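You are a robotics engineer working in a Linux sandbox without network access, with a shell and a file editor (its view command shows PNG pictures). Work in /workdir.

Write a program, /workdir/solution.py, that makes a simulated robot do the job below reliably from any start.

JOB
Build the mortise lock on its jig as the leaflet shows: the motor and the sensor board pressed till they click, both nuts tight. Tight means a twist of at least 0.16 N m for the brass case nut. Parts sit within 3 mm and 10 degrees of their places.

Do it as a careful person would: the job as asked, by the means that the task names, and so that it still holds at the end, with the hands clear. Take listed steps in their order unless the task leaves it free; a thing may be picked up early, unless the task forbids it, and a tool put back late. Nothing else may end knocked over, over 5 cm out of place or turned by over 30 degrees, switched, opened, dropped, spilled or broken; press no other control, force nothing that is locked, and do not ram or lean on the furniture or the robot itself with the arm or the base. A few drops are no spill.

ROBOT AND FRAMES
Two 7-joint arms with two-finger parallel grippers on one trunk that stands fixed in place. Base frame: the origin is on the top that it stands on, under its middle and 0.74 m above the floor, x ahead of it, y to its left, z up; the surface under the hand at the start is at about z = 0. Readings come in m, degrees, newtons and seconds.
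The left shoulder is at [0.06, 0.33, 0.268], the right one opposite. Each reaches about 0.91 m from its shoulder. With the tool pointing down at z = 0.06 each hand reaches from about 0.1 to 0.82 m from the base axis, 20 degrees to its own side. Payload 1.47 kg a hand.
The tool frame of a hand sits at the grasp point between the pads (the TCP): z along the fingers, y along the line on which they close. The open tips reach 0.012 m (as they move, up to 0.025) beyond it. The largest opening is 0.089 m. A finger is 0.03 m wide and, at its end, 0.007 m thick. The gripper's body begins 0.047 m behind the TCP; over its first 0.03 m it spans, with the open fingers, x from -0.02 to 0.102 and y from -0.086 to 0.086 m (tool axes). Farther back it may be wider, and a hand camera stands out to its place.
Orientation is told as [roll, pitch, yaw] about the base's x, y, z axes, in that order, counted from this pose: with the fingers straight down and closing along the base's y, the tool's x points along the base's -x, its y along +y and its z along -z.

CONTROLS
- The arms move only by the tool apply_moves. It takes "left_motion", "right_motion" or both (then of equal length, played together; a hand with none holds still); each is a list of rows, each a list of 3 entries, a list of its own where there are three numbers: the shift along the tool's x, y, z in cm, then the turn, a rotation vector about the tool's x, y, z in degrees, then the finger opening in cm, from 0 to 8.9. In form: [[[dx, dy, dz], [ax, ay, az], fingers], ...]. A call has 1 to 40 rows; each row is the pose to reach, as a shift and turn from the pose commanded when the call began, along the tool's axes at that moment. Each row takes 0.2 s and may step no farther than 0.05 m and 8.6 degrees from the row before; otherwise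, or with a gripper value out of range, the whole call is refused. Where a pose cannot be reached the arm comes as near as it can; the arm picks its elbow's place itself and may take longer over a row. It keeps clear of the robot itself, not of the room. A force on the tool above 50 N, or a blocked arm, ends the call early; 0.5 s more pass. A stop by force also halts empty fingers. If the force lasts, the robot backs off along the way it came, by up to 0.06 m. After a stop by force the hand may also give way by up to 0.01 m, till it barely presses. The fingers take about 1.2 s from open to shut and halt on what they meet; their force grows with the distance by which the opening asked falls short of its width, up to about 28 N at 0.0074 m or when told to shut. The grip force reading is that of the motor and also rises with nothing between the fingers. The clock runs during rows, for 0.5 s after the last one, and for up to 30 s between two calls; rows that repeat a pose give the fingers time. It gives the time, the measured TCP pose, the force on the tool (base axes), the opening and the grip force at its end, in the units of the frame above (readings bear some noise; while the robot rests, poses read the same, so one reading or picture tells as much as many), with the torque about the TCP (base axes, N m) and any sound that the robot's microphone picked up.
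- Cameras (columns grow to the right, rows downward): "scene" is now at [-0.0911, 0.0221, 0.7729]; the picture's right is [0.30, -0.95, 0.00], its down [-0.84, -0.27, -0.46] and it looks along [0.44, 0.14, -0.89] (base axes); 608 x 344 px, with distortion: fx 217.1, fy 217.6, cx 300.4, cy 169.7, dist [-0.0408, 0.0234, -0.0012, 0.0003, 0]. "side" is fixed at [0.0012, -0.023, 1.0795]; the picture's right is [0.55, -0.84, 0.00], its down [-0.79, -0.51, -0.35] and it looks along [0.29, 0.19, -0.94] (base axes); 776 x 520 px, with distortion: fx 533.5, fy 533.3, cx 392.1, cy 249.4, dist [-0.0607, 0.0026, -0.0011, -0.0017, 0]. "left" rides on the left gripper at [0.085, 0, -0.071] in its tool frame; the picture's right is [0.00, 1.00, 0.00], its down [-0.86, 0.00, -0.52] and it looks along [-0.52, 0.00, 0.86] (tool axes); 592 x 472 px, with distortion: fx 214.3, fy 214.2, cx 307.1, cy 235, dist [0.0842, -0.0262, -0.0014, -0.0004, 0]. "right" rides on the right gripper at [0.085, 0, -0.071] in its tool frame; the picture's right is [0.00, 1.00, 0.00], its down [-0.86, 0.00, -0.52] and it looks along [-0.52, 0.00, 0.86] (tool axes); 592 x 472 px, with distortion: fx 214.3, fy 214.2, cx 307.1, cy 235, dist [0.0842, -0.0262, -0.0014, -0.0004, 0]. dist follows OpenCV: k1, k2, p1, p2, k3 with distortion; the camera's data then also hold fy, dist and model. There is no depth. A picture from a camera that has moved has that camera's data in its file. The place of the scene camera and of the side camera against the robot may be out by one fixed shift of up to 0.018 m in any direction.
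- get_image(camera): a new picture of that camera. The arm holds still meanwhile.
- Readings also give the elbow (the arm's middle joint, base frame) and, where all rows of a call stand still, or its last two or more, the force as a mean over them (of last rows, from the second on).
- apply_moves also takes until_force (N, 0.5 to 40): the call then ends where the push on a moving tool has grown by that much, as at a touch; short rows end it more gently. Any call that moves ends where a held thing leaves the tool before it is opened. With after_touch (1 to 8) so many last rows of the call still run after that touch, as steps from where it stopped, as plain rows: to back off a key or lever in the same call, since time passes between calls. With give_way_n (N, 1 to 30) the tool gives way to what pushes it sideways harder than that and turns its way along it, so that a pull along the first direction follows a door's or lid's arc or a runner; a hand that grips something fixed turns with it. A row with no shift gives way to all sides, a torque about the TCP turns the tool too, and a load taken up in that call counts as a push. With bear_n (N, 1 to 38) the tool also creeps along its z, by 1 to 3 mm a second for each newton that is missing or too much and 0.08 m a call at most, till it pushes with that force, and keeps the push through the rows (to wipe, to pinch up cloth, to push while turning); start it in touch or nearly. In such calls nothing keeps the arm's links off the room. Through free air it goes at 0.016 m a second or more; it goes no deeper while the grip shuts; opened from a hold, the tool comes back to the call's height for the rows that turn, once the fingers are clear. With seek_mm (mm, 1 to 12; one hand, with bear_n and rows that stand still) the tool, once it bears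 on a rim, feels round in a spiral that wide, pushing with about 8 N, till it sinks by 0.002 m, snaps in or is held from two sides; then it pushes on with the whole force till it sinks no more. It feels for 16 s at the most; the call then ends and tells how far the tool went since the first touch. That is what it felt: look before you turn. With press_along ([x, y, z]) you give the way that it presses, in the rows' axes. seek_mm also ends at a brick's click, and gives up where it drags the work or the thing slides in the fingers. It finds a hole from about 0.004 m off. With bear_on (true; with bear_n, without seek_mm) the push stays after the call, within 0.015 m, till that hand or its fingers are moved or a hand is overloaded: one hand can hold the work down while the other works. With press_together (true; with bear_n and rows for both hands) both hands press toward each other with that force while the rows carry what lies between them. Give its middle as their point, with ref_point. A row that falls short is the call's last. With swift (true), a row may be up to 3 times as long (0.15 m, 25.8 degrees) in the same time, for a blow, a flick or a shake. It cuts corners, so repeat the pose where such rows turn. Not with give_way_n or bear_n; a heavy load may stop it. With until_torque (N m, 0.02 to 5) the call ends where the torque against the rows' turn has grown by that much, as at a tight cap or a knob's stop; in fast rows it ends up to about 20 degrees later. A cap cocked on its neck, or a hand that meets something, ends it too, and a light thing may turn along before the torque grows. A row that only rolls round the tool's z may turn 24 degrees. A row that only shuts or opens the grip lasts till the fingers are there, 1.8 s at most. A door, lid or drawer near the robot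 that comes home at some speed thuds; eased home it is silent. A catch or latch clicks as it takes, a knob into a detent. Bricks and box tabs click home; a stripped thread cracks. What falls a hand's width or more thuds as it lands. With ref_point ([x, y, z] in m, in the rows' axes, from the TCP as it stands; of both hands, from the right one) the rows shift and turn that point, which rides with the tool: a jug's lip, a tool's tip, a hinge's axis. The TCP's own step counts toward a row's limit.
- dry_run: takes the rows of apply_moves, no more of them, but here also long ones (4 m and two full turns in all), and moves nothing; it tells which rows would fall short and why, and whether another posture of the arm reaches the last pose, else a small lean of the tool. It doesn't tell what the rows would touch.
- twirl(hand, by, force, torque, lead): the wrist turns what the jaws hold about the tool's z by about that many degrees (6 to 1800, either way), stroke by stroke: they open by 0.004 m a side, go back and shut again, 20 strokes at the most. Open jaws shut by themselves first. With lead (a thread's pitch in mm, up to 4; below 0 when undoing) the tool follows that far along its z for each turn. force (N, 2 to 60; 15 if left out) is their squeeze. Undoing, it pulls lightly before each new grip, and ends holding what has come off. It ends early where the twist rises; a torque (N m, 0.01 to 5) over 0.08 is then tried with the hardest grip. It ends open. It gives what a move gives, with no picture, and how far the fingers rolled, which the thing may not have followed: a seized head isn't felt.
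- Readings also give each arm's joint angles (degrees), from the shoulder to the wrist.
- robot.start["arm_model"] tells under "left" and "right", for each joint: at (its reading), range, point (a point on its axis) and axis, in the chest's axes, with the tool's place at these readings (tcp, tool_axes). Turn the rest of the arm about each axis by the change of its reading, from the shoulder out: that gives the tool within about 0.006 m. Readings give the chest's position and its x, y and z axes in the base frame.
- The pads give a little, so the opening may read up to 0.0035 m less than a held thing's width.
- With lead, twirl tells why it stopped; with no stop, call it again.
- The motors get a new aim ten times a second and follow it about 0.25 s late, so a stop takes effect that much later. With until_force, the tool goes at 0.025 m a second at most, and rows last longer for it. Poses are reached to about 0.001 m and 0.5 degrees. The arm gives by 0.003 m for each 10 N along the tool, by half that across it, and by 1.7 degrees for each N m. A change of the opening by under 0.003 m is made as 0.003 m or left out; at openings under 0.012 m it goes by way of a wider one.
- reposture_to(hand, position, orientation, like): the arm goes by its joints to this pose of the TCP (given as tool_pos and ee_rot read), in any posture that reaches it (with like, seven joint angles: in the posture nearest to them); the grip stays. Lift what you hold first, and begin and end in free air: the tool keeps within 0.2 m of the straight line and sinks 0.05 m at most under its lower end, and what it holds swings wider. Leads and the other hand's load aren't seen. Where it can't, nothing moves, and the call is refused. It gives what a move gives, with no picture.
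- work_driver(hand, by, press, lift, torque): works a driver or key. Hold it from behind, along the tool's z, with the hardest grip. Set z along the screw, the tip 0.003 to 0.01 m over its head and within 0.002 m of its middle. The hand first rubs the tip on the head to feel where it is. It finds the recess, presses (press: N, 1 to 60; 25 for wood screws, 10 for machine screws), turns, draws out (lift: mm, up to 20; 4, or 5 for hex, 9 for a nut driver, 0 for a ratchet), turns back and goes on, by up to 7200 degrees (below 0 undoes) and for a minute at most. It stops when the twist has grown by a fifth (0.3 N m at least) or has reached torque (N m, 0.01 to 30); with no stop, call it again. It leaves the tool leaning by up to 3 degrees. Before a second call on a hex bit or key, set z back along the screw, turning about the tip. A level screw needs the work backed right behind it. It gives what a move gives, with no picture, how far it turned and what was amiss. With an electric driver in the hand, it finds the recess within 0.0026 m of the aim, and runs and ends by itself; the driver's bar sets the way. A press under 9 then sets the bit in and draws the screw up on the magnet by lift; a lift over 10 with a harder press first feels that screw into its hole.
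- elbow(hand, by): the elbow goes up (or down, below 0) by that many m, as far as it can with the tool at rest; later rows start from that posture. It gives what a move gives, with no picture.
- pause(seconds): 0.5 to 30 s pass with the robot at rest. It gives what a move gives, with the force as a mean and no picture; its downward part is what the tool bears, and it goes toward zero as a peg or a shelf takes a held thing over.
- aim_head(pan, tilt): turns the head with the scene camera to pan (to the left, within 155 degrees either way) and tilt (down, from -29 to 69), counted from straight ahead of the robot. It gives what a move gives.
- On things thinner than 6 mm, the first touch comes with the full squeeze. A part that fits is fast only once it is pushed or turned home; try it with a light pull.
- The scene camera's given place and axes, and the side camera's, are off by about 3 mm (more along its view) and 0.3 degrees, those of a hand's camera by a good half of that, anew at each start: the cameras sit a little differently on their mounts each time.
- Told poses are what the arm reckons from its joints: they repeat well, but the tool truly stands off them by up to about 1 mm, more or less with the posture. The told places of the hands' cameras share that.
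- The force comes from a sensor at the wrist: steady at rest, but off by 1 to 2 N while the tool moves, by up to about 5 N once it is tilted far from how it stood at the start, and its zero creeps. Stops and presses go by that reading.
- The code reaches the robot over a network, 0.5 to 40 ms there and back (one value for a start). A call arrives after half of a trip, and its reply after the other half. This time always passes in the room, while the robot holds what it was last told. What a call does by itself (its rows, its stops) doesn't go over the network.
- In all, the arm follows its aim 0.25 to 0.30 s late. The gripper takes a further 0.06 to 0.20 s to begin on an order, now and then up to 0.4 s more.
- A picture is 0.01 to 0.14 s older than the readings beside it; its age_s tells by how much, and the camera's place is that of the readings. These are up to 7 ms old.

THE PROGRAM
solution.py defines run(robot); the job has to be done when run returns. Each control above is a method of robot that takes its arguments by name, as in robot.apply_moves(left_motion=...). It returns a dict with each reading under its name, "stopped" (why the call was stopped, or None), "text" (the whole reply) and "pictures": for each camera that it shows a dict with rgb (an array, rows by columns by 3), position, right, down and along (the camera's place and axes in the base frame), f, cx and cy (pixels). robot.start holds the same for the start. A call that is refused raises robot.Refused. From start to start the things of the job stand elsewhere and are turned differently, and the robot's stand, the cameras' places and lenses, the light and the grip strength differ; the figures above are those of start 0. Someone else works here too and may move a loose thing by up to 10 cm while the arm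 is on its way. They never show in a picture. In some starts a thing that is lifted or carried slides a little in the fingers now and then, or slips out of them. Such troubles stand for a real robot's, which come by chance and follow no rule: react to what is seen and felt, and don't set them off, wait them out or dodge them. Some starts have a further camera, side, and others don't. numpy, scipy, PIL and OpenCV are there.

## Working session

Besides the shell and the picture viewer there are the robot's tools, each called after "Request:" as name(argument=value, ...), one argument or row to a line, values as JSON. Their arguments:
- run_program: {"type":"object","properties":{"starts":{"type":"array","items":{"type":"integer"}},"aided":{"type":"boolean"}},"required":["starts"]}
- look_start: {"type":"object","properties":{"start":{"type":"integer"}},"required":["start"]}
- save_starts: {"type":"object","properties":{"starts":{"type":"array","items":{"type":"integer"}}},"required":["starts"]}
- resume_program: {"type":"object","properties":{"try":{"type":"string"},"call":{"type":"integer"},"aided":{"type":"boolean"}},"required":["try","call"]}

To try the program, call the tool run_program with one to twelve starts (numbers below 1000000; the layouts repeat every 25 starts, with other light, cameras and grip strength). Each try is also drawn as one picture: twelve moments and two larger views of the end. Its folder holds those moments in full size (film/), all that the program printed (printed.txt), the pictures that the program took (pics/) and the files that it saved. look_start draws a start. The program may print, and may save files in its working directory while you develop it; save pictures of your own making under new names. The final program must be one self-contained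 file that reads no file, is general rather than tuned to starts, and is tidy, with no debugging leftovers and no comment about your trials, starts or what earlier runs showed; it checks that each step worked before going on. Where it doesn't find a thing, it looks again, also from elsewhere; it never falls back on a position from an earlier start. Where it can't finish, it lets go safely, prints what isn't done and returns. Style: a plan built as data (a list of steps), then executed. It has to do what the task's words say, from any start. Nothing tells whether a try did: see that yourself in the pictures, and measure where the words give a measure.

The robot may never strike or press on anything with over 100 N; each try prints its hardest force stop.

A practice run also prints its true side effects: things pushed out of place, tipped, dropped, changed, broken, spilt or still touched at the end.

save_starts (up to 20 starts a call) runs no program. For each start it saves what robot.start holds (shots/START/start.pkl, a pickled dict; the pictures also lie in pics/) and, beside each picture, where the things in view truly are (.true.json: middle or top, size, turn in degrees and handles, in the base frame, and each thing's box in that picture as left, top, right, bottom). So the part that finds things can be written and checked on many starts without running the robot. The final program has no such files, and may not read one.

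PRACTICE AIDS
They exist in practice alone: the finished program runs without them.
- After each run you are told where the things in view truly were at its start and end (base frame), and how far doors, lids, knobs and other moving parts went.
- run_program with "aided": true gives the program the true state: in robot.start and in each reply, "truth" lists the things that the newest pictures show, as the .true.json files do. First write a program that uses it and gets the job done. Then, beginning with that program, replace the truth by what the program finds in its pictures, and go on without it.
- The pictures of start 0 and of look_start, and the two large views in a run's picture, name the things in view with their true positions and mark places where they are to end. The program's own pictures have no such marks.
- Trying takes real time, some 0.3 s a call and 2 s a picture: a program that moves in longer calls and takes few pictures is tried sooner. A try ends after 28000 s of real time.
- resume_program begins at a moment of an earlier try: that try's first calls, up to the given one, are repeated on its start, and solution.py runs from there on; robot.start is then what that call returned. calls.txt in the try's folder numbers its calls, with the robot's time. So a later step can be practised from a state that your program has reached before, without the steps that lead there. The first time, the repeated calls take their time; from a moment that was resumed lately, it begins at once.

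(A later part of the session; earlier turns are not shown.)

Request:
run_program(
  starts=[100,101,102,103,104,105,106,107,108,109,110,111],
  aided=false,
)

```text
start 100: the simulator could not run this start; take another

start 101: the program ran to its end; ended at 1572 s after 856 calls; force stops 0; side effects: none; picture: runs/056_start101/film.png
truly, at the start (base frame, m): brass latch bolt middle [0.419, 0.195, 0.009], turned -1.0 degrees; red bolt spring middle [0.281, 0.47, 0.006], turned -143.0 degrees; bronze follower middle [0.186, 0.162, 0.01], turned -75.0 degrees; steel dead bolt middle [0.516, 0.524, 0.009], turned -18.0 degrees; brass tumbler plate middle [0.373, 0.371, 0.018], turned -101.0 degrees; blue tumbler plate middle [0.382, 0.422, 0.018], turned -101.0 degrees; copper tumbler plate middle [0.392, 0.473, 0.018], turned -101.0 degrees; large white gear middle [0.266, -0.197, 0.008], turned 164.0 degrees; small black gear middle [0.397, -0.172, 0.008], turned 51.0 degrees; yellow spacer sleeve middle [0.187, 0.495, 0.01], turned 151.0 degrees; yellow spacer sleeve middle [0.408, 0.256, 0.01], turned -7.0 degrees; mortise case cover middle [0.505, -0.193, 0.014], turned 89.0 degrees; square handle bar middle [0.433, 0.592, 0.04], turned -101.0 degrees; brass case nut middle [0.199, 0.068, 0.009], turned -56.0 degrees; brass case nut middle [0.389, -0.081, 0.009], turned -87.0 degrees; worm drive motor middle [0.458, 0.065, 0.008], turned -12.0 degrees
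truly, at the end (base frame, m): brass latch bolt middle [0.322, 0.239, 0.024], turned -90.0 degrees; red bolt spring middle [0.276, 0.241, 0.021], turned 90.0 degrees; bronze follower middle [0.303, 0.22, 0.025], turned -90.0 degrees; steel dead bolt middle [0.309, 0.166, 0.024], turned -90.0 degrees; brass tumbler plate middle [0.299, 0.168, 0.021], turned -90.0 degrees; blue tumbler plate middle [0.299, 0.168, 0.025], turned -90.0 degrees; copper tumbler plate middle [0.3, 0.168, 0.029], turned -90.0 degrees; large white gear middle [0.293, 0.124, 0.023], turned 114.0 degrees; small black gear middle [0.318, 0.108, 0.023], turned 7.0 degrees; yellow spacer sleeve middle [0.267, 0.141, 0.025], turned -74.0 degrees; yellow spacer sleeve middle [0.34, 0.205, 0.025], turned 8.0 degrees; mortise case cover middle [0.304, 0.169, 0.033], turned -90.0 degrees; square handle bar middle [0.303, 0.206, 0.047], turned -180.0 degrees; brass case nut middle [0.339, 0.206, 0.046], turned -111.0 degrees; brass case nut middle [0.266, 0.141, 0.046], turned -147.0 degrees; worm drive motor middle [0.297, 0.091, 0.023], turned -91.0 degrees
The spring is fitted, at attempt 1.
The latch bolt is fitted, at attempt 2.
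The dead bolt is fitted, at attempt 2.
The follower is fitted, at attempt 1.
The brass tumbler is fitted, at attempt 1.
The blue tumbler is fitted, at attempt 1.
The copper tumbler is fitted, at attempt 1.
The sensor board is fitted, at attempt 1.
The motor is fitted, at attempt 1.
The black gear is fitted, at attempt 1.
The white gear is fitted, at attempt 1.
The sleeve is fitted, at attempt 1.
The sleeve is fitted, at attempt 1.
The cover is fitted, at attempt 1.
Setback: the nut slipped in the fingers.
The nut is fitted, at attempt 4.
The nut is fitted, at attempt 1.
The bar is fitted, at attempt 1.

start 102: the program ran to its end; ended at 1782 s after 973 calls; force stops 0; side effects: none; picture: runs/056_start102/film.png
truly, at the start (base frame, m): brass latch bolt middle [0.205, 0.382, 0.009], turned -12.0 degrees; red bolt spring middle [0.228, 0.546, 0.006], turned 117.0 degrees; bronze follower middle [0.503, 0.472, 0.01], turned 89.0 degrees; steel dead bolt middle [0.313, 0.664, 0.009], turned 143.0 degrees; brass tumbler plate middle [0.415, 0.352, 0.018], turned -90.0 degrees; blue tumbler plate middle [0.415, 0.404, 0.018], turned -90.0 degrees; copper tumbler plate middle [0.415, 0.456, 0.018], turned -90.0 degrees; large white gear middle [0.441, 0.18, 0.008], turned -177.0 degrees; small black gear middle [0.388, 0.079, 0.008], turned 135.0 degrees; yellow spacer sleeve middle [0.466, 0.298, 0.01], turned 83.0 degrees; yellow spacer sleeve middle [0.474, 0.385, 0.01], turned -52.0 degrees; mortise case cover middle [0.513, -0.238, 0.014], turned 90.0 degrees; square handle bar middle [0.433, 0.58, 0.04], turned -90.0 degrees; brass case nut middle [0.213, -0.036, 0.009], turned 35.0 degrees; brass case nut middle [0.464, -0.008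, 0.009], turned 88.0 degrees; worm drive motor middle [0.156, -0.156, 0.008], turned 161.0 degrees
truly, at the end (base frame, m): bronze follower middle [0.303, 0.22, 0.025], turned -90.0 degrees; brass tumbler plate middle [0.299, 0.168, 0.021], turned -90.0 degrees; blue tumbler plate middle [0.3, 0.168, 0.025], turned -90.0 degrees; copper tumbler plate middle [0.3, 0.168, 0.029], turned -90.0 degrees; large white gear middle [0.293, 0.124, 0.023], turned -176.0 degrees; small black gear middle [0.318, 0.108, 0.023], turned -150.0 degrees; yellow spacer sleeve middle [0.266, 0.141, 0.025], turned 37.0 degrees; yellow spacer sleeve middle [0.34, 0.206, 0.025], turned -68.0 degrees; mortise case cover middle [0.303, 0.171, 0.033], turned -90.0 degrees; square handle bar middle [0.303, 0.206, 0.047], turned 180.0 degrees; brass case nut middle [0.339, 0.206, 0.046], turned -18.0 degrees; brass case nut middle [0.266, 0.141, 0.046], turned 156.0 degrees; worm drive motor middle [0.297, 0.091, 0.023], turned -89.0 degrees; bolt sensor board middle [0.344, 0.124, 0.023], turned -90.0 degrees; gear carton middle [0.65, -0.3, 0.045], turned -86.0 degrees; kitting board middle [0.415, 0.46, 0.013], turned -90.0 degrees
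The spring rocks in its seat.
The spring is fitted, at attempt 1.
The latch bolt is fitted, at attempt 2.
The dead bolt is fitted, at attempt 1.
The follower is not seen in its seat.
The follower is fitted, at attempt 3.
Setback: the brass tumbler slipped in the fingers.
Setback: the brass tumbler slipped in the fingers.
The brass tumbler is fitted, at attempt 4.
The blue tumbler is fitted, at attempt 1.
The copper tumbler is fitted, at attempt 1.
The sensor board is fitted, at attempt 1.
The motor is fitted, at attempt 1.
The black gear is fitted, at attempt 1.
The white gear is fitted, at attempt 1.
The sleeve is fitted, at attempt 1.
The sleeve is fitted, at attempt 1.
The cover is fitted, at attempt 1.
The nut is fitted, at attempt 1.
Setback: the nut slipped in the fingers.
The nut is fitted, at attempt 2.
The bar is fitted, at attempt 1.

start 103: the program ran to its end; ended at 1406 s after 787 calls; force stops 0; side effects: none; picture: runs/056_start103/film.png
truly, at the start (base frame, m): brass latch bolt middle [0.2, 0.282, 0.009], turned 59.0 degrees; red bolt spring middle [0.397, 0.246, 0.006], turned -178.0 degrees; bronze follower middle [0.322, 0.401, 0.01], turned 125.0 degrees; steel dead bolt middle [0.274, 0.602, 0.009], turned -170.0 degrees; brass tumbler plate middle [0.412, 0.372, 0.018], turned -93.0 degrees; blue tumbler plate middle [0.415, 0.424, 0.018], turned -93.0 degrees; copper tumbler plate middle [0.418, 0.475, 0.018], turned -93.0 degrees; large white gear middle [0.366, -0.022, 0.008], turned 58.0 degrees; small black gear middle [0.151, 0.203, 0.008], turned 59.0 degrees; yellow spacer sleeve middle [0.492, 0.188, 0.01], turned -161.0 degrees; yellow spacer sleeve middle [0.318, 0.496, 0.01], turned -171.0 degrees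; mortise case cover middle [0.501, -0.126, 0.014], turned -8.0 degrees; square handle bar middle [0.442, 0.598, 0.04], turned -93.0 degrees; brass case nut middle [0.168, -0.225, 0.009], turned 113.0 degrees; brass case nut middle [0.425, 0.188, 0.009], turned 25.0 degrees; worm drive motor middle [0.169, 0.086, 0.008], turned -144.0 degrees
truly, at the end (base frame, m): brass latch bolt middle [0.321, 0.24, 0.024], turned -89.0 degrees; red bolt spring middle [0.276, 0.239, 0.021], turned -90.0 degrees; bronze follower middle [0.303, 0.219, 0.025], turned -91.0 degrees; steel dead bolt middle [0.309, 0.166, 0.024], turned -90.0 degrees; brass tumbler plate middle [0.299, 0.168, 0.021], turned -91.0 degrees; blue tumbler plate middle [0.299, 0.168, 0.025], turned -90.0 degrees; copper tumbler plate middle [0.3, 0.169, 0.029], turned -90.0 degrees; large white gear middle [0.294, 0.124, 0.023], turned 89.0 degrees; small black gear middle [0.318, 0.107, 0.023], turned 13.0 degrees; yellow spacer sleeve middle [0.266, 0.14, 0.025], turned 123.0 degrees; yellow spacer sleeve middle [0.339, 0.206, 0.025], turned 159.0 degrees; mortise case cover middle [0.304, 0.169, 0.033], turned -90.0 degrees; square handle bar middle [0.303, 0.206, 0.047], turned 179.0 degrees; brass case nut middle [0.339, 0.206, 0.046], turned 64.0 degrees; brass case nut middle [0.266, 0.141, 0.046], turned -44.0 degrees; worm drive motor middle [0.297, 0.091, 0.023], turned -91.0 degrees
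The spring is fitted, at attempt 1.
The latch bolt is fitted, at attempt 2.
The dead bolt is fitted, at attempt 1.
The follower is fitted, at attempt 1.
The brass tumbler is fitted, at attempt 1.
The blue tumbler is fitted, at attempt 1.
The copper tumbler is fitted, at attempt 1.
The sensor board is fitted, at attempt 1.
The motor is fitted, at attempt 1.
The black gear is fitted, at attempt 2.
The white gear is fitted, at attempt 1.
The sleeve is fitted, at attempt 1.
The sleeve is fitted, at attempt 1.
The cover is fitted, at attempt 1.
The nut is fitted, at attempt 2.
The nut is fitted, at attempt 1.
The bar is fitted, at attempt 1.

start 104: the program ran to its end; ended at 1732 s after 953 calls; force stops 0; side effects: none; picture: runs/056_start104/film.png
truly, at the start (base frame, m): brass latch bolt middle [0.465, 0.173, 0.009], turned -174.0 degrees; red bolt spring middle [0.477, 0.364, 0.006], turned -175.0 degrees; bronze follower middle [0.369, 0.647, 0.01], turned -86.0 degrees; steel dead bolt middle [0.256, 0.405, 0.009], turned 176.0 degrees; brass tumbler plate middle [0.415, 0.352, 0.018], turned -90.0 degrees; blue tumbler plate middle [0.415, 0.404, 0.018], turned -90.0 degrees; copper tumbler plate middle [0.415, 0.456, 0.018], turned -90.0 degrees; large white gear middle [0.207, 0.02, 0.008], turned 51.0 degrees; small black gear middle [0.2, 0.099, 0.008], turned 36.0 degrees; yellow spacer sleeve middle [0.335, 0.353, 0.01], turned -39.0 degrees; yellow spacer sleeve middle [0.433, 0.236, 0.01], turned 145.0 degrees; mortise case cover middle [0.472, -0.129, 0.014], turned 173.0 degrees; square handle bar middle [0.433, 0.58, 0.04], turned -90.0 degrees; brass case nut middle [0.447, 0.044, 0.009], turned 21.0 degrees; brass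 case nut middle [0.121, -0.064, 0.009], turned -114.0 degrees; worm drive motor middle [0.124, 0.248, 0.008], turned 3.0 degrees
truly, at the end (base frame, m): brass latch bolt middle [0.322, 0.24, 0.024], turned -90.0 degrees; red bolt spring middle [0.275, 0.24, 0.021], turned 90.0 degrees; bronze follower middle [0.303, 0.22, 0.025], turned -89.0 degrees; steel dead bolt middle [0.308, 0.166, 0.024], turned -90.0 degrees; brass tumbler plate middle [0.3, 0.168, 0.021], turned -91.0 degrees; blue tumbler plate middle [0.3, 0.168, 0.025], turned -91.0 degrees; copper tumbler plate middle [0.3, 0.168, 0.029], turned -90.0 degrees; large white gear middle [0.293, 0.124, 0.023], turned 96.0 degrees; small black gear middle [0.318, 0.108, 0.023], turned -8.0 degrees; yellow spacer sleeve middle [0.339, 0.206, 0.025], turned -38.0 degrees; yellow spacer sleeve middle [0.266, 0.141, 0.025], turned 100.0 degrees; mortise case cover middle [0.304, 0.17, 0.033], turned -90.0 degrees; square handle bar middle [0.303, 0.207, 0.047], turned -179.0 degrees; brass case nut middle [0.266, 0.141, 0.046], turned -164.0 degrees; brass case nut middle [0.339, 0.206, 0.046], turned -168.0 degrees; worm drive motor middle [0.297, 0.091, 0.023], turned -90.0 degrees
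The spring is fitted, at attempt 1.
Setback: the latch bolt slipped in the fingers.
The latch bolt is fitted, at attempt 3.
The dead bolt is fitted, at attempt 1.
The follower is fitted, at attempt 1.
The brass tumbler is fitted, at attempt 1.
The blue tumbler is fitted, at attempt 1.
Setback: the copper tumbler slipped in the fingers.
The copper tumbler is fitted, at attempt 3.
The sensor board is fitted, at attempt 1.
Setback: the motor slipped in the fingers.
The motor is fitted, at attempt 2.
The black gear is fitted, at attempt 1.
The white gear is fitted, at attempt 1.
The sleeve is fitted, at attempt 1.
The sleeve is fitted, at attempt 1.
Setback: the cover slipped in the fingers.
The cover is fitted, at attempt 2.
The nut is fitted, at attempt 1.
Setback: the nut slipped in the fingers.
The nut is fitted, at attempt 2.
The bar is fitted, at attempt 1.

start 105: the program ran to its end; ended at 1382 s after 783 calls; force stops 0; side effects: none; picture: runs/056_start105/film.png
truly, at the start (base frame, m): brass latch bolt middle [0.172, 0.332, 0.009], turned -138.0 degrees; red bolt spring middle [0.177, 0.272, 0.006], turned 168.0 degrees; bronze follower middle [0.415, 0.109, 0.01], turned 174.0 degrees; steel dead bolt middle [0.356, 0.675, 0.009], turned 37.0 degrees; brass tumbler plate middle [0.437, 0.356, 0.018], turned -87.0 degrees; blue tumbler plate middle [0.434, 0.408, 0.018], turned -87.0 degrees; copper tumbler plate middle [0.432, 0.46, 0.018], turned -87.0 degrees; large white gear middle [0.24, -0.083, 0.008], turned -86.0 degrees; small black gear middle [0.482, -0.146, 0.008], turned 45.0 degrees; yellow spacer sleeve middle [0.368, 0.498, 0.01], turned 116.0 degrees; yellow spacer sleeve middle [0.227, 0.433, 0.01], turned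 98.0 degrees; mortise case cover middle [0.364, -0.238, 0.014], turned 92.0 degrees; square handle bar middle [0.444, 0.585, 0.04], turned -87.0 degrees; brass case nut middle [0.305, -0.087, 0.009], turned -93.0 degrees; brass case nut middle [0.433, -0.009, 0.009], turned -82.0 degrees; worm drive motor middle [0.426, 0.248, 0.008], turned -1.0 degrees
truly, at the end (base frame, m): brass latch bolt middle [0.322, 0.24, 0.024], turned -90.0 degrees; red bolt spring middle [0.276, 0.24, 0.021], turned -90.0 degrees; bronze follower middle [0.304, 0.219, 0.025], turned -90.0 degrees; steel dead bolt middle [0.309, 0.165, 0.024], turned -90.0 degrees; brass tumbler plate middle [0.299, 0.168, 0.021], turned -90.0 degrees; blue tumbler plate middle [0.299, 0.168, 0.025], turned -91.0 degrees; copper tumbler plate middle [0.3, 0.168, 0.029], turned -90.0 degrees; large white gear middle [0.293, 0.124, 0.023], turned -40.0 degrees; small black gear middle [0.319, 0.108, 0.023], turned -15.0 degrees; yellow spacer sleeve middle [0.266, 0.14, 0.025], turned 70.0 degrees; yellow spacer sleeve middle [0.34, 0.206, 0.025], turned 143.0 degrees; mortise case cover middle [0.303, 0.171, 0.033], turned -90.0 degrees; square handle bar middle [0.304, 0.206, 0.047], turned -90.0 degrees; brass case nut middle [0.339, 0.206, 0.046], turned -147.0 degrees; brass case nut middle [0.266, 0.141, 0.046], turned -150.0 degrees; worm drive motor middle [0.297, 0.091, 0.023], turned -91.0 degrees
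Setback: the spring slipped in the fingers.
The spring is fitted, at attempt 2.
The latch bolt is fitted, at attempt 2.
The dead bolt is fitted, at attempt 1.
The follower is fitted, at attempt 1.
The brass tumbler is fitted, at attempt 1.
The blue tumbler is fitted, at attempt 1.
The copper tumbler is fitted, at attempt 1.
The sensor board is fitted, at attempt 1.
The motor is fitted, at attempt 1.
The black gear is fitted, at attempt 1.
The white gear is fitted, at attempt 1.
The sleeve is fitted, at attempt 1.
The sleeve is fitted, at attempt 1.
The cover is fitted, at attempt 1.
The nut is fitted, at attempt 1.
The nut is fitted, at attempt 1.
The bar is fitted, at attempt 1.

start 106: the program ran to its end; ended at 1326 s after 746 calls; force stops 0; side effects: none; picture: runs/056_start106/film.png
truly, at the start (base frame, m): brass latch bolt middle [0.453, 0.128, 0.009], turned -120.0 degrees; red bolt spring middle [0.498, 0.606, 0.006], turned 66.0 degrees; bronze follower middle [0.215, 0.293, 0.01], turned -114.0 degrees; steel dead bolt middle [0.228, 0.474, 0.009], turned -132.0 degrees; brass tumbler plate middle [0.415, 0.352, 0.018], turned -90.0 degrees; blue tumbler plate middle [0.415, 0.404, 0.018], turned -90.0 degrees; copper tumbler plate middle [0.415, 0.456, 0.018], turned -90.0 degrees; large white gear middle [0.421, 0.024, 0.008], turned 78.0 degrees; small black gear middle [0.293, -0.034, 0.008], turned 43.0 degrees; yellow spacer sleeve middle [0.338, 0.341, 0.01], turned -160.0 degrees; yellow spacer sleeve middle [0.303, 0.352, 0.01], turned 89.0 degrees; mortise case cover middle [0.477, -0.167, 0.014], turned -69.0 degrees; square handle bar middle [0.433, 0.58, 0.04], turned -90.0 degrees; brass case nut middle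 [0.328, -0.259, 0.009], turned 2.0 degrees; brass case nut middle [0.366, 0.004, 0.009], turned -153.0 degrees; worm drive motor middle [0.477, -0.003, 0.008], turned -20.0 degrees
truly, at the end (base frame, m): brass latch bolt middle [0.322, 0.24, 0.024], turned -91.0 degrees; red bolt spring middle [0.276, 0.24, 0.021], turned -90.0 degrees; bronze follower middle [0.303, 0.22, 0.025], turned -90.0 degrees; steel dead bolt middle [0.308, 0.166, 0.024], turned -91.0 degrees; brass tumbler plate middle [0.299, 0.168, 0.021], turned -90.0 degrees; blue tumbler plate middle [0.299, 0.168, 0.025], turned -90.0 degrees; copper tumbler plate middle [0.3, 0.168, 0.029], turned -89.0 degrees; large white gear middle [0.293, 0.124, 0.023], turned 107.0 degrees; small black gear middle [0.318, 0.108, 0.023], turned -1.0 degrees; yellow spacer sleeve middle [0.339, 0.205, 0.025], turned -160.0 degrees; yellow spacer sleeve middle [0.266, 0.14, 0.025], turned 28.0 degrees; mortise case cover middle [0.304, 0.169, 0.033], turned -90.0 degrees; square handle bar middle [0.303, 0.207, 0.047], turned -90.0 degrees; brass case nut middle [0.266, 0.141, 0.046], turned -65.0 degrees; brass case nut middle [0.339, 0.206, 0.046], turned 153.0 degrees; worm drive motor middle [0.297, 0.091, 0.023], turned -89.0 degrees
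The spring is fitted, at attempt 1.
The latch bolt is fitted, at attempt 1.
The dead bolt is fitted, at attempt 1.
The follower is fitted, at attempt 2.
The brass tumbler is fitted, at attempt 2.
The blue tumbler is fitted, at attempt 1.
The copper tumbler is fitted, at attempt 1.
The sensor board is fitted, at attempt 1.
The motor is fitted, at attempt 1.
The black gear is fitted, at attempt 1.
The white gear is fitted, at attempt 1.
The sleeve is fitted, at attempt 1.
The sleeve is fitted, at attempt 1.
The cover is fitted, at attempt 1.
The nut is fitted, at attempt 1.
The nut is fitted, at attempt 1.
The bar is fitted, at attempt 2.

start 107: the simulator could not run this start; take another

start 108: the program ran to its end; ended at 1374 s after 755 calls; force stops 0; side effects: none; picture: runs/056_start108/film.png
truly, at the start (base frame, m): brass latch bolt middle [0.33, 0.536, 0.009], turned -21.0 degrees; red bolt spring middle [0.293, 0.393, 0.006], turned 176.0 degrees; bronze follower middle [0.141, 0.231, 0.01], turned -6.0 degrees; steel dead bolt middle [0.497, 0.693, 0.009], turned 149.0 degrees; brass tumbler plate middle [0.407, 0.354, 0.018], turned -90.0 degrees; blue tumbler plate middle [0.408, 0.406, 0.018], turned -90.0 degrees; copper tumbler plate middle [0.408, 0.458, 0.018], turned -90.0 degrees; large white gear middle [0.199, 0.089, 0.008], turned 83.0 degrees; small black gear middle [0.42, 0.157, 0.008], turned -108.0 degrees; yellow spacer sleeve middle [0.504, 0.43, 0.01], turned -111.0 degrees; yellow spacer sleeve middle [0.485, 0.532, 0.01], turned 41.0 degrees; mortise case cover middle [0.499, -0.213, 0.014], turned 84.0 degrees; square handle bar middle [0.426, 0.582, 0.04], turned -90.0 degrees; brass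 case nut middle [0.201, -0.025, 0.009], turned -79.0 degrees; brass case nut middle [0.381, -0.166, 0.009], turned 118.0 degrees; worm drive motor middle [0.27, -0.173, 0.008], turned 129.0 degrees
truly, at the end (base frame, m): brass latch bolt middle [0.322, 0.24, 0.024], turned -91.0 degrees; red bolt spring middle [0.277, 0.239, 0.021], turned 90.0 degrees; bronze follower middle [0.304, 0.219, 0.025], turned -90.0 degrees; steel dead bolt middle [0.308, 0.166, 0.024], turned -91.0 degrees; brass tumbler plate middle [0.3, 0.168, 0.021], turned -89.0 degrees; blue tumbler plate middle [0.299, 0.168, 0.025], turned -90.0 degrees; copper tumbler plate middle [0.3, 0.168, 0.029], turned -89.0 degrees; large white gear middle [0.294, 0.124, 0.023], turned 129.0 degrees; small black gear middle [0.318, 0.108, 0.023], turned 179.0 degrees; yellow spacer sleeve middle [0.339, 0.205, 0.025], turned -112.0 degrees; yellow spacer sleeve middle [0.266, 0.141, 0.025], turned -4.0 degrees; mortise case cover middle [0.304, 0.169, 0.033], turned -90.0 degrees; square handle bar middle [0.304, 0.205, 0.047], turned -90.0 degrees; brass case nut middle [0.339, 0.206, 0.046], turned -122.0 degrees; brass case nut middle [0.266, 0.141, 0.046], turned 60.0 degrees; worm drive motor middle [0.297, 0.091, 0.023], turned -89.0 degrees
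The spring is fitted, at attempt 1.
The latch bolt is fitted, at attempt 1.
The dead bolt is fitted, at attempt 1.
The follower is fitted, at attempt 2.
The brass tumbler is fitted, at attempt 1.
The blue tumbler is fitted, at attempt 1.
The copper tumbler is fitted, at attempt 1.
The sensor board is fitted, at attempt 1.
The motor is fitted, at attempt 1.
The black gear is fitted, at attempt 1.
The white gear is fitted, at attempt 1.
The sleeve is fitted, at attempt 1.
The sleeve is fitted, at attempt 1.
The cover is fitted, at attempt 1.
The nut is fitted, at attempt 1.
The nut is fitted, at attempt 1.
The bar is fitted, at attempt 2.

start 109: the simulator could not run this start; take another

start 110: the program ran to its end; ended at 1362 s after 749 calls; force stops 0; side effects: none; picture: runs/056_start110/film.png
truly, at the start (base frame, m): brass latch bolt middle [0.41, 0.131, 0.009], turned -113.0 degrees; red bolt spring middle [0.475, 0.504, 0.006], turned 16.0 degrees; bronze follower middle [0.315, 0.501, 0.01], turned -11.0 degrees; steel dead bolt middle [0.192, 0.482, 0.009], turned 0.0 degrees; brass tumbler plate middle [0.4, 0.336, 0.018], turned -89.0 degrees; blue tumbler plate middle [0.4, 0.388, 0.018], turned -89.0 degrees; copper tumbler plate middle [0.399, 0.44, 0.018], turned -89.0 degrees; large white gear middle [0.45, 0.267, 0.008], turned 49.0 degrees; small black gear middle [0.176, 0.256, 0.008], turned -141.0 degrees; yellow spacer sleeve middle [0.252, 0.435, 0.01], turned 60.0 degrees; yellow spacer sleeve middle [0.524, 0.587, 0.01], turned 146.0 degrees; mortise case cover middle [0.415, -0.175, 0.014], turned -34.0 degrees; square handle bar middle [0.415, 0.564, 0.04], turned -89.0 degrees; brass case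 nut middle [0.402, 0.014, 0.009], turned -115.0 degrees; brass case nut middle [0.206, 0.086, 0.009], turned -173.0 degrees; worm drive motor middle [0.135, 0.07, 0.008], turned 5.0 degrees
truly, at the end (base frame, m): brass latch bolt middle [0.322, 0.24, 0.024], turned -90.0 degrees; red bolt spring middle [0.277, 0.239, 0.021], turned 90.0 degrees; bronze follower middle [0.303, 0.22, 0.025], turned -91.0 degrees; steel dead bolt middle [0.309, 0.166, 0.024], turned -90.0 degrees; brass tumbler plate middle [0.3, 0.168, 0.021], turned -90.0 degrees; blue tumbler plate middle [0.299, 0.168, 0.025], turned -90.0 degrees; copper tumbler plate middle [0.3, 0.168, 0.029], turned -90.0 degrees; large white gear middle [0.293, 0.124, 0.023], turned 49.0 degrees; small black gear middle [0.318, 0.108, 0.023], turned 114.0 degrees; yellow spacer sleeve middle [0.266, 0.141, 0.025], turned -30.0 degrees; mortise case cover middle [0.304, 0.169, 0.033], turned -90.0 degrees; square handle bar middle [0.302, 0.207, 0.047], turned 179.0 degrees; brass case nut middle [0.266, 0.141, 0.046], turned -177.0 degrees; brass case nut middle [0.339, 0.206, 0.046], turned 55.0 degrees; worm drive motor middle [0.297, 0.091, 0.023], turned -91.0 degrees; bolt sensor board middle [0.344, 0.124, 0.023], turned -91.0 degrees
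The spring is fitted, at attempt 1.
The latch bolt is fitted, at attempt 1.
The dead bolt is fitted, at attempt 1.
The follower is fitted, at attempt 1.
The brass tumbler is fitted, at attempt 1.
The blue tumbler is fitted, at attempt 1.
The copper tumbler is fitted, at attempt 1.
The sensor board is fitted, at attempt 1.
The motor is fitted, at attempt 1.
The black gear is fitted, at attempt 2.
The white gear is fitted, at attempt 1.
The sleeve is fitted, at attempt 1.
The sleeve is fitted, at attempt 1.
The cover is fitted, at attempt 1.
The nut is fitted, at attempt 1.
The nut is fitted, at attempt 1.
The bar is fitted, at attempt 1.

start 111: the program ran to its end; ended at 1350 s after 752 calls; force stops 0; side effects: none; picture: runs/056_start111/film.png
truly, at the start (base frame, m): brass latch bolt middle [0.261, 0.365, 0.009], turned 138.0 degrees; red bolt spring middle [0.432, 0.261, 0.006], turned 123.0 degrees; bronze follower middle [0.24, 0.474, 0.01], turned -176.0 degrees; steel dead bolt middle [0.517, 0.526, 0.009], turned 174.0 degrees; brass tumbler plate middle [0.418, 0.335, 0.018], turned -93.0 degrees; blue tumbler plate middle [0.421, 0.387, 0.018], turned -93.0 degrees; copper tumbler plate middle [0.423, 0.439, 0.018], turned -93.0 degrees; large white gear middle [0.125, 0.043, 0.008], turned -9.0 degrees; small black gear middle [0.36, -0.165, 0.008], turned 113.0 degrees; yellow spacer sleeve middle [0.29, 0.548, 0.01], turned 27.0 degrees; yellow spacer sleeve middle [0.329, 0.687, 0.01], turned -45.0 degrees; mortise case cover middle [0.444, -0.195, 0.014], turned -88.0 degrees; square handle bar middle [0.447, 0.561, 0.04], turned -93.0 degrees; brass case nut middle [0.398, 0.102, 0.009], turned 63.0 degrees; brass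 case nut middle [0.423, -0.009, 0.009], turned 98.0 degrees; worm drive motor middle [0.549, -0.13, 0.008], turned -163.0 degrees
truly, at the end (base frame, m): brass latch bolt middle [0.32, 0.24, 0.024], turned -90.0 degrees; red bolt spring middle [0.276, 0.239, 0.021], turned 90.0 degrees; bronze follower middle [0.303, 0.219, 0.025], turned -90.0 degrees; steel dead bolt middle [0.309, 0.166, 0.024], turned -90.0 degrees; brass tumbler plate middle [0.3, 0.168, 0.021], turned -90.0 degrees; blue tumbler plate middle [0.299, 0.168, 0.025], turned -90.0 degrees; copper tumbler plate middle [0.3, 0.168, 0.029], turned -90.0 degrees; large white gear middle [0.294, 0.124, 0.023], turned 51.0 degrees; small black gear middle [0.318, 0.108, 0.023], turned 67.0 degrees; yellow spacer sleeve middle [0.339, 0.206, 0.025], turned -20.0 degrees; yellow spacer sleeve middle [0.266, 0.14, 0.025], turned -106.0 degrees; mortise case cover middle [0.304, 0.17, 0.033], turned -90.0 degrees; square handle bar middle [0.303, 0.206, 0.047], turned -90.0 degrees; brass case nut middle [0.266, 0.141, 0.046], turned -93.0 degrees; brass case nut middle [0.339, 0.206, 0.046], turned 45.0 degrees; worm drive motor middle [0.297, 0.091, 0.023], turned -89.0 degrees
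The spring is fitted, at attempt 1.
The latch bolt is fitted, at attempt 1.
The dead bolt is fitted, at attempt 2.
The follower is fitted, at attempt 1.
The brass tumbler is fitted, at attempt 1.
The blue tumbler is fitted, at attempt 1.
The copper tumbler is fitted, at attempt 1.
The sensor board is fitted, at attempt 1.
The motor is fitted, at attempt 1.
The black gear is fitted, at attempt 1.
The white gear is fitted, at attempt 1.
The sleeve is fitted, at attempt 1.
The sleeve is fitted, at attempt 1.
The cover has slid in the fingers.
The cover is fitted, at attempt 1.
The nut is fitted, at attempt 1.
The nut is fitted, at attempt 1.
The bar is fitted, at attempt 1.
```

```bash
cd /workdir; ls runs | grep 056; for s in 100 107 109; do echo "== $s"; ls runs/056_start$s 2>&1 | head; ls runs/056_start$s/pics 2>/dev/null | wc -l; tail -3 runs/056_start$s/printed.txt runs/056_start$s/calls.txt 2>&1; done; df -h /workdir | tail -1; free -g | head -2; nproc; du -sh runs
```

```text
056_start100
056_start101
056_start102
056_start103
056_start104
056_start105
056_start106
056_start107
056_start108
056_start109
056_start110
056_start111
== 100
pics
printed.txt
solution.py
54
tail: option used in invalid context -- 3
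== 107
pics
printed.txt
solution.py
42
tail: option used in invalid context -- 3
== 109
pics
printed.txt
solution.py
42
tail: option used in invalid context -- 3
/dev/vda        252G  3.3G   78G   5% /
               total        used        free      shared  buff/cache   available
Mem:               3           0           3           0           0           3
2
1.8G	runs
```

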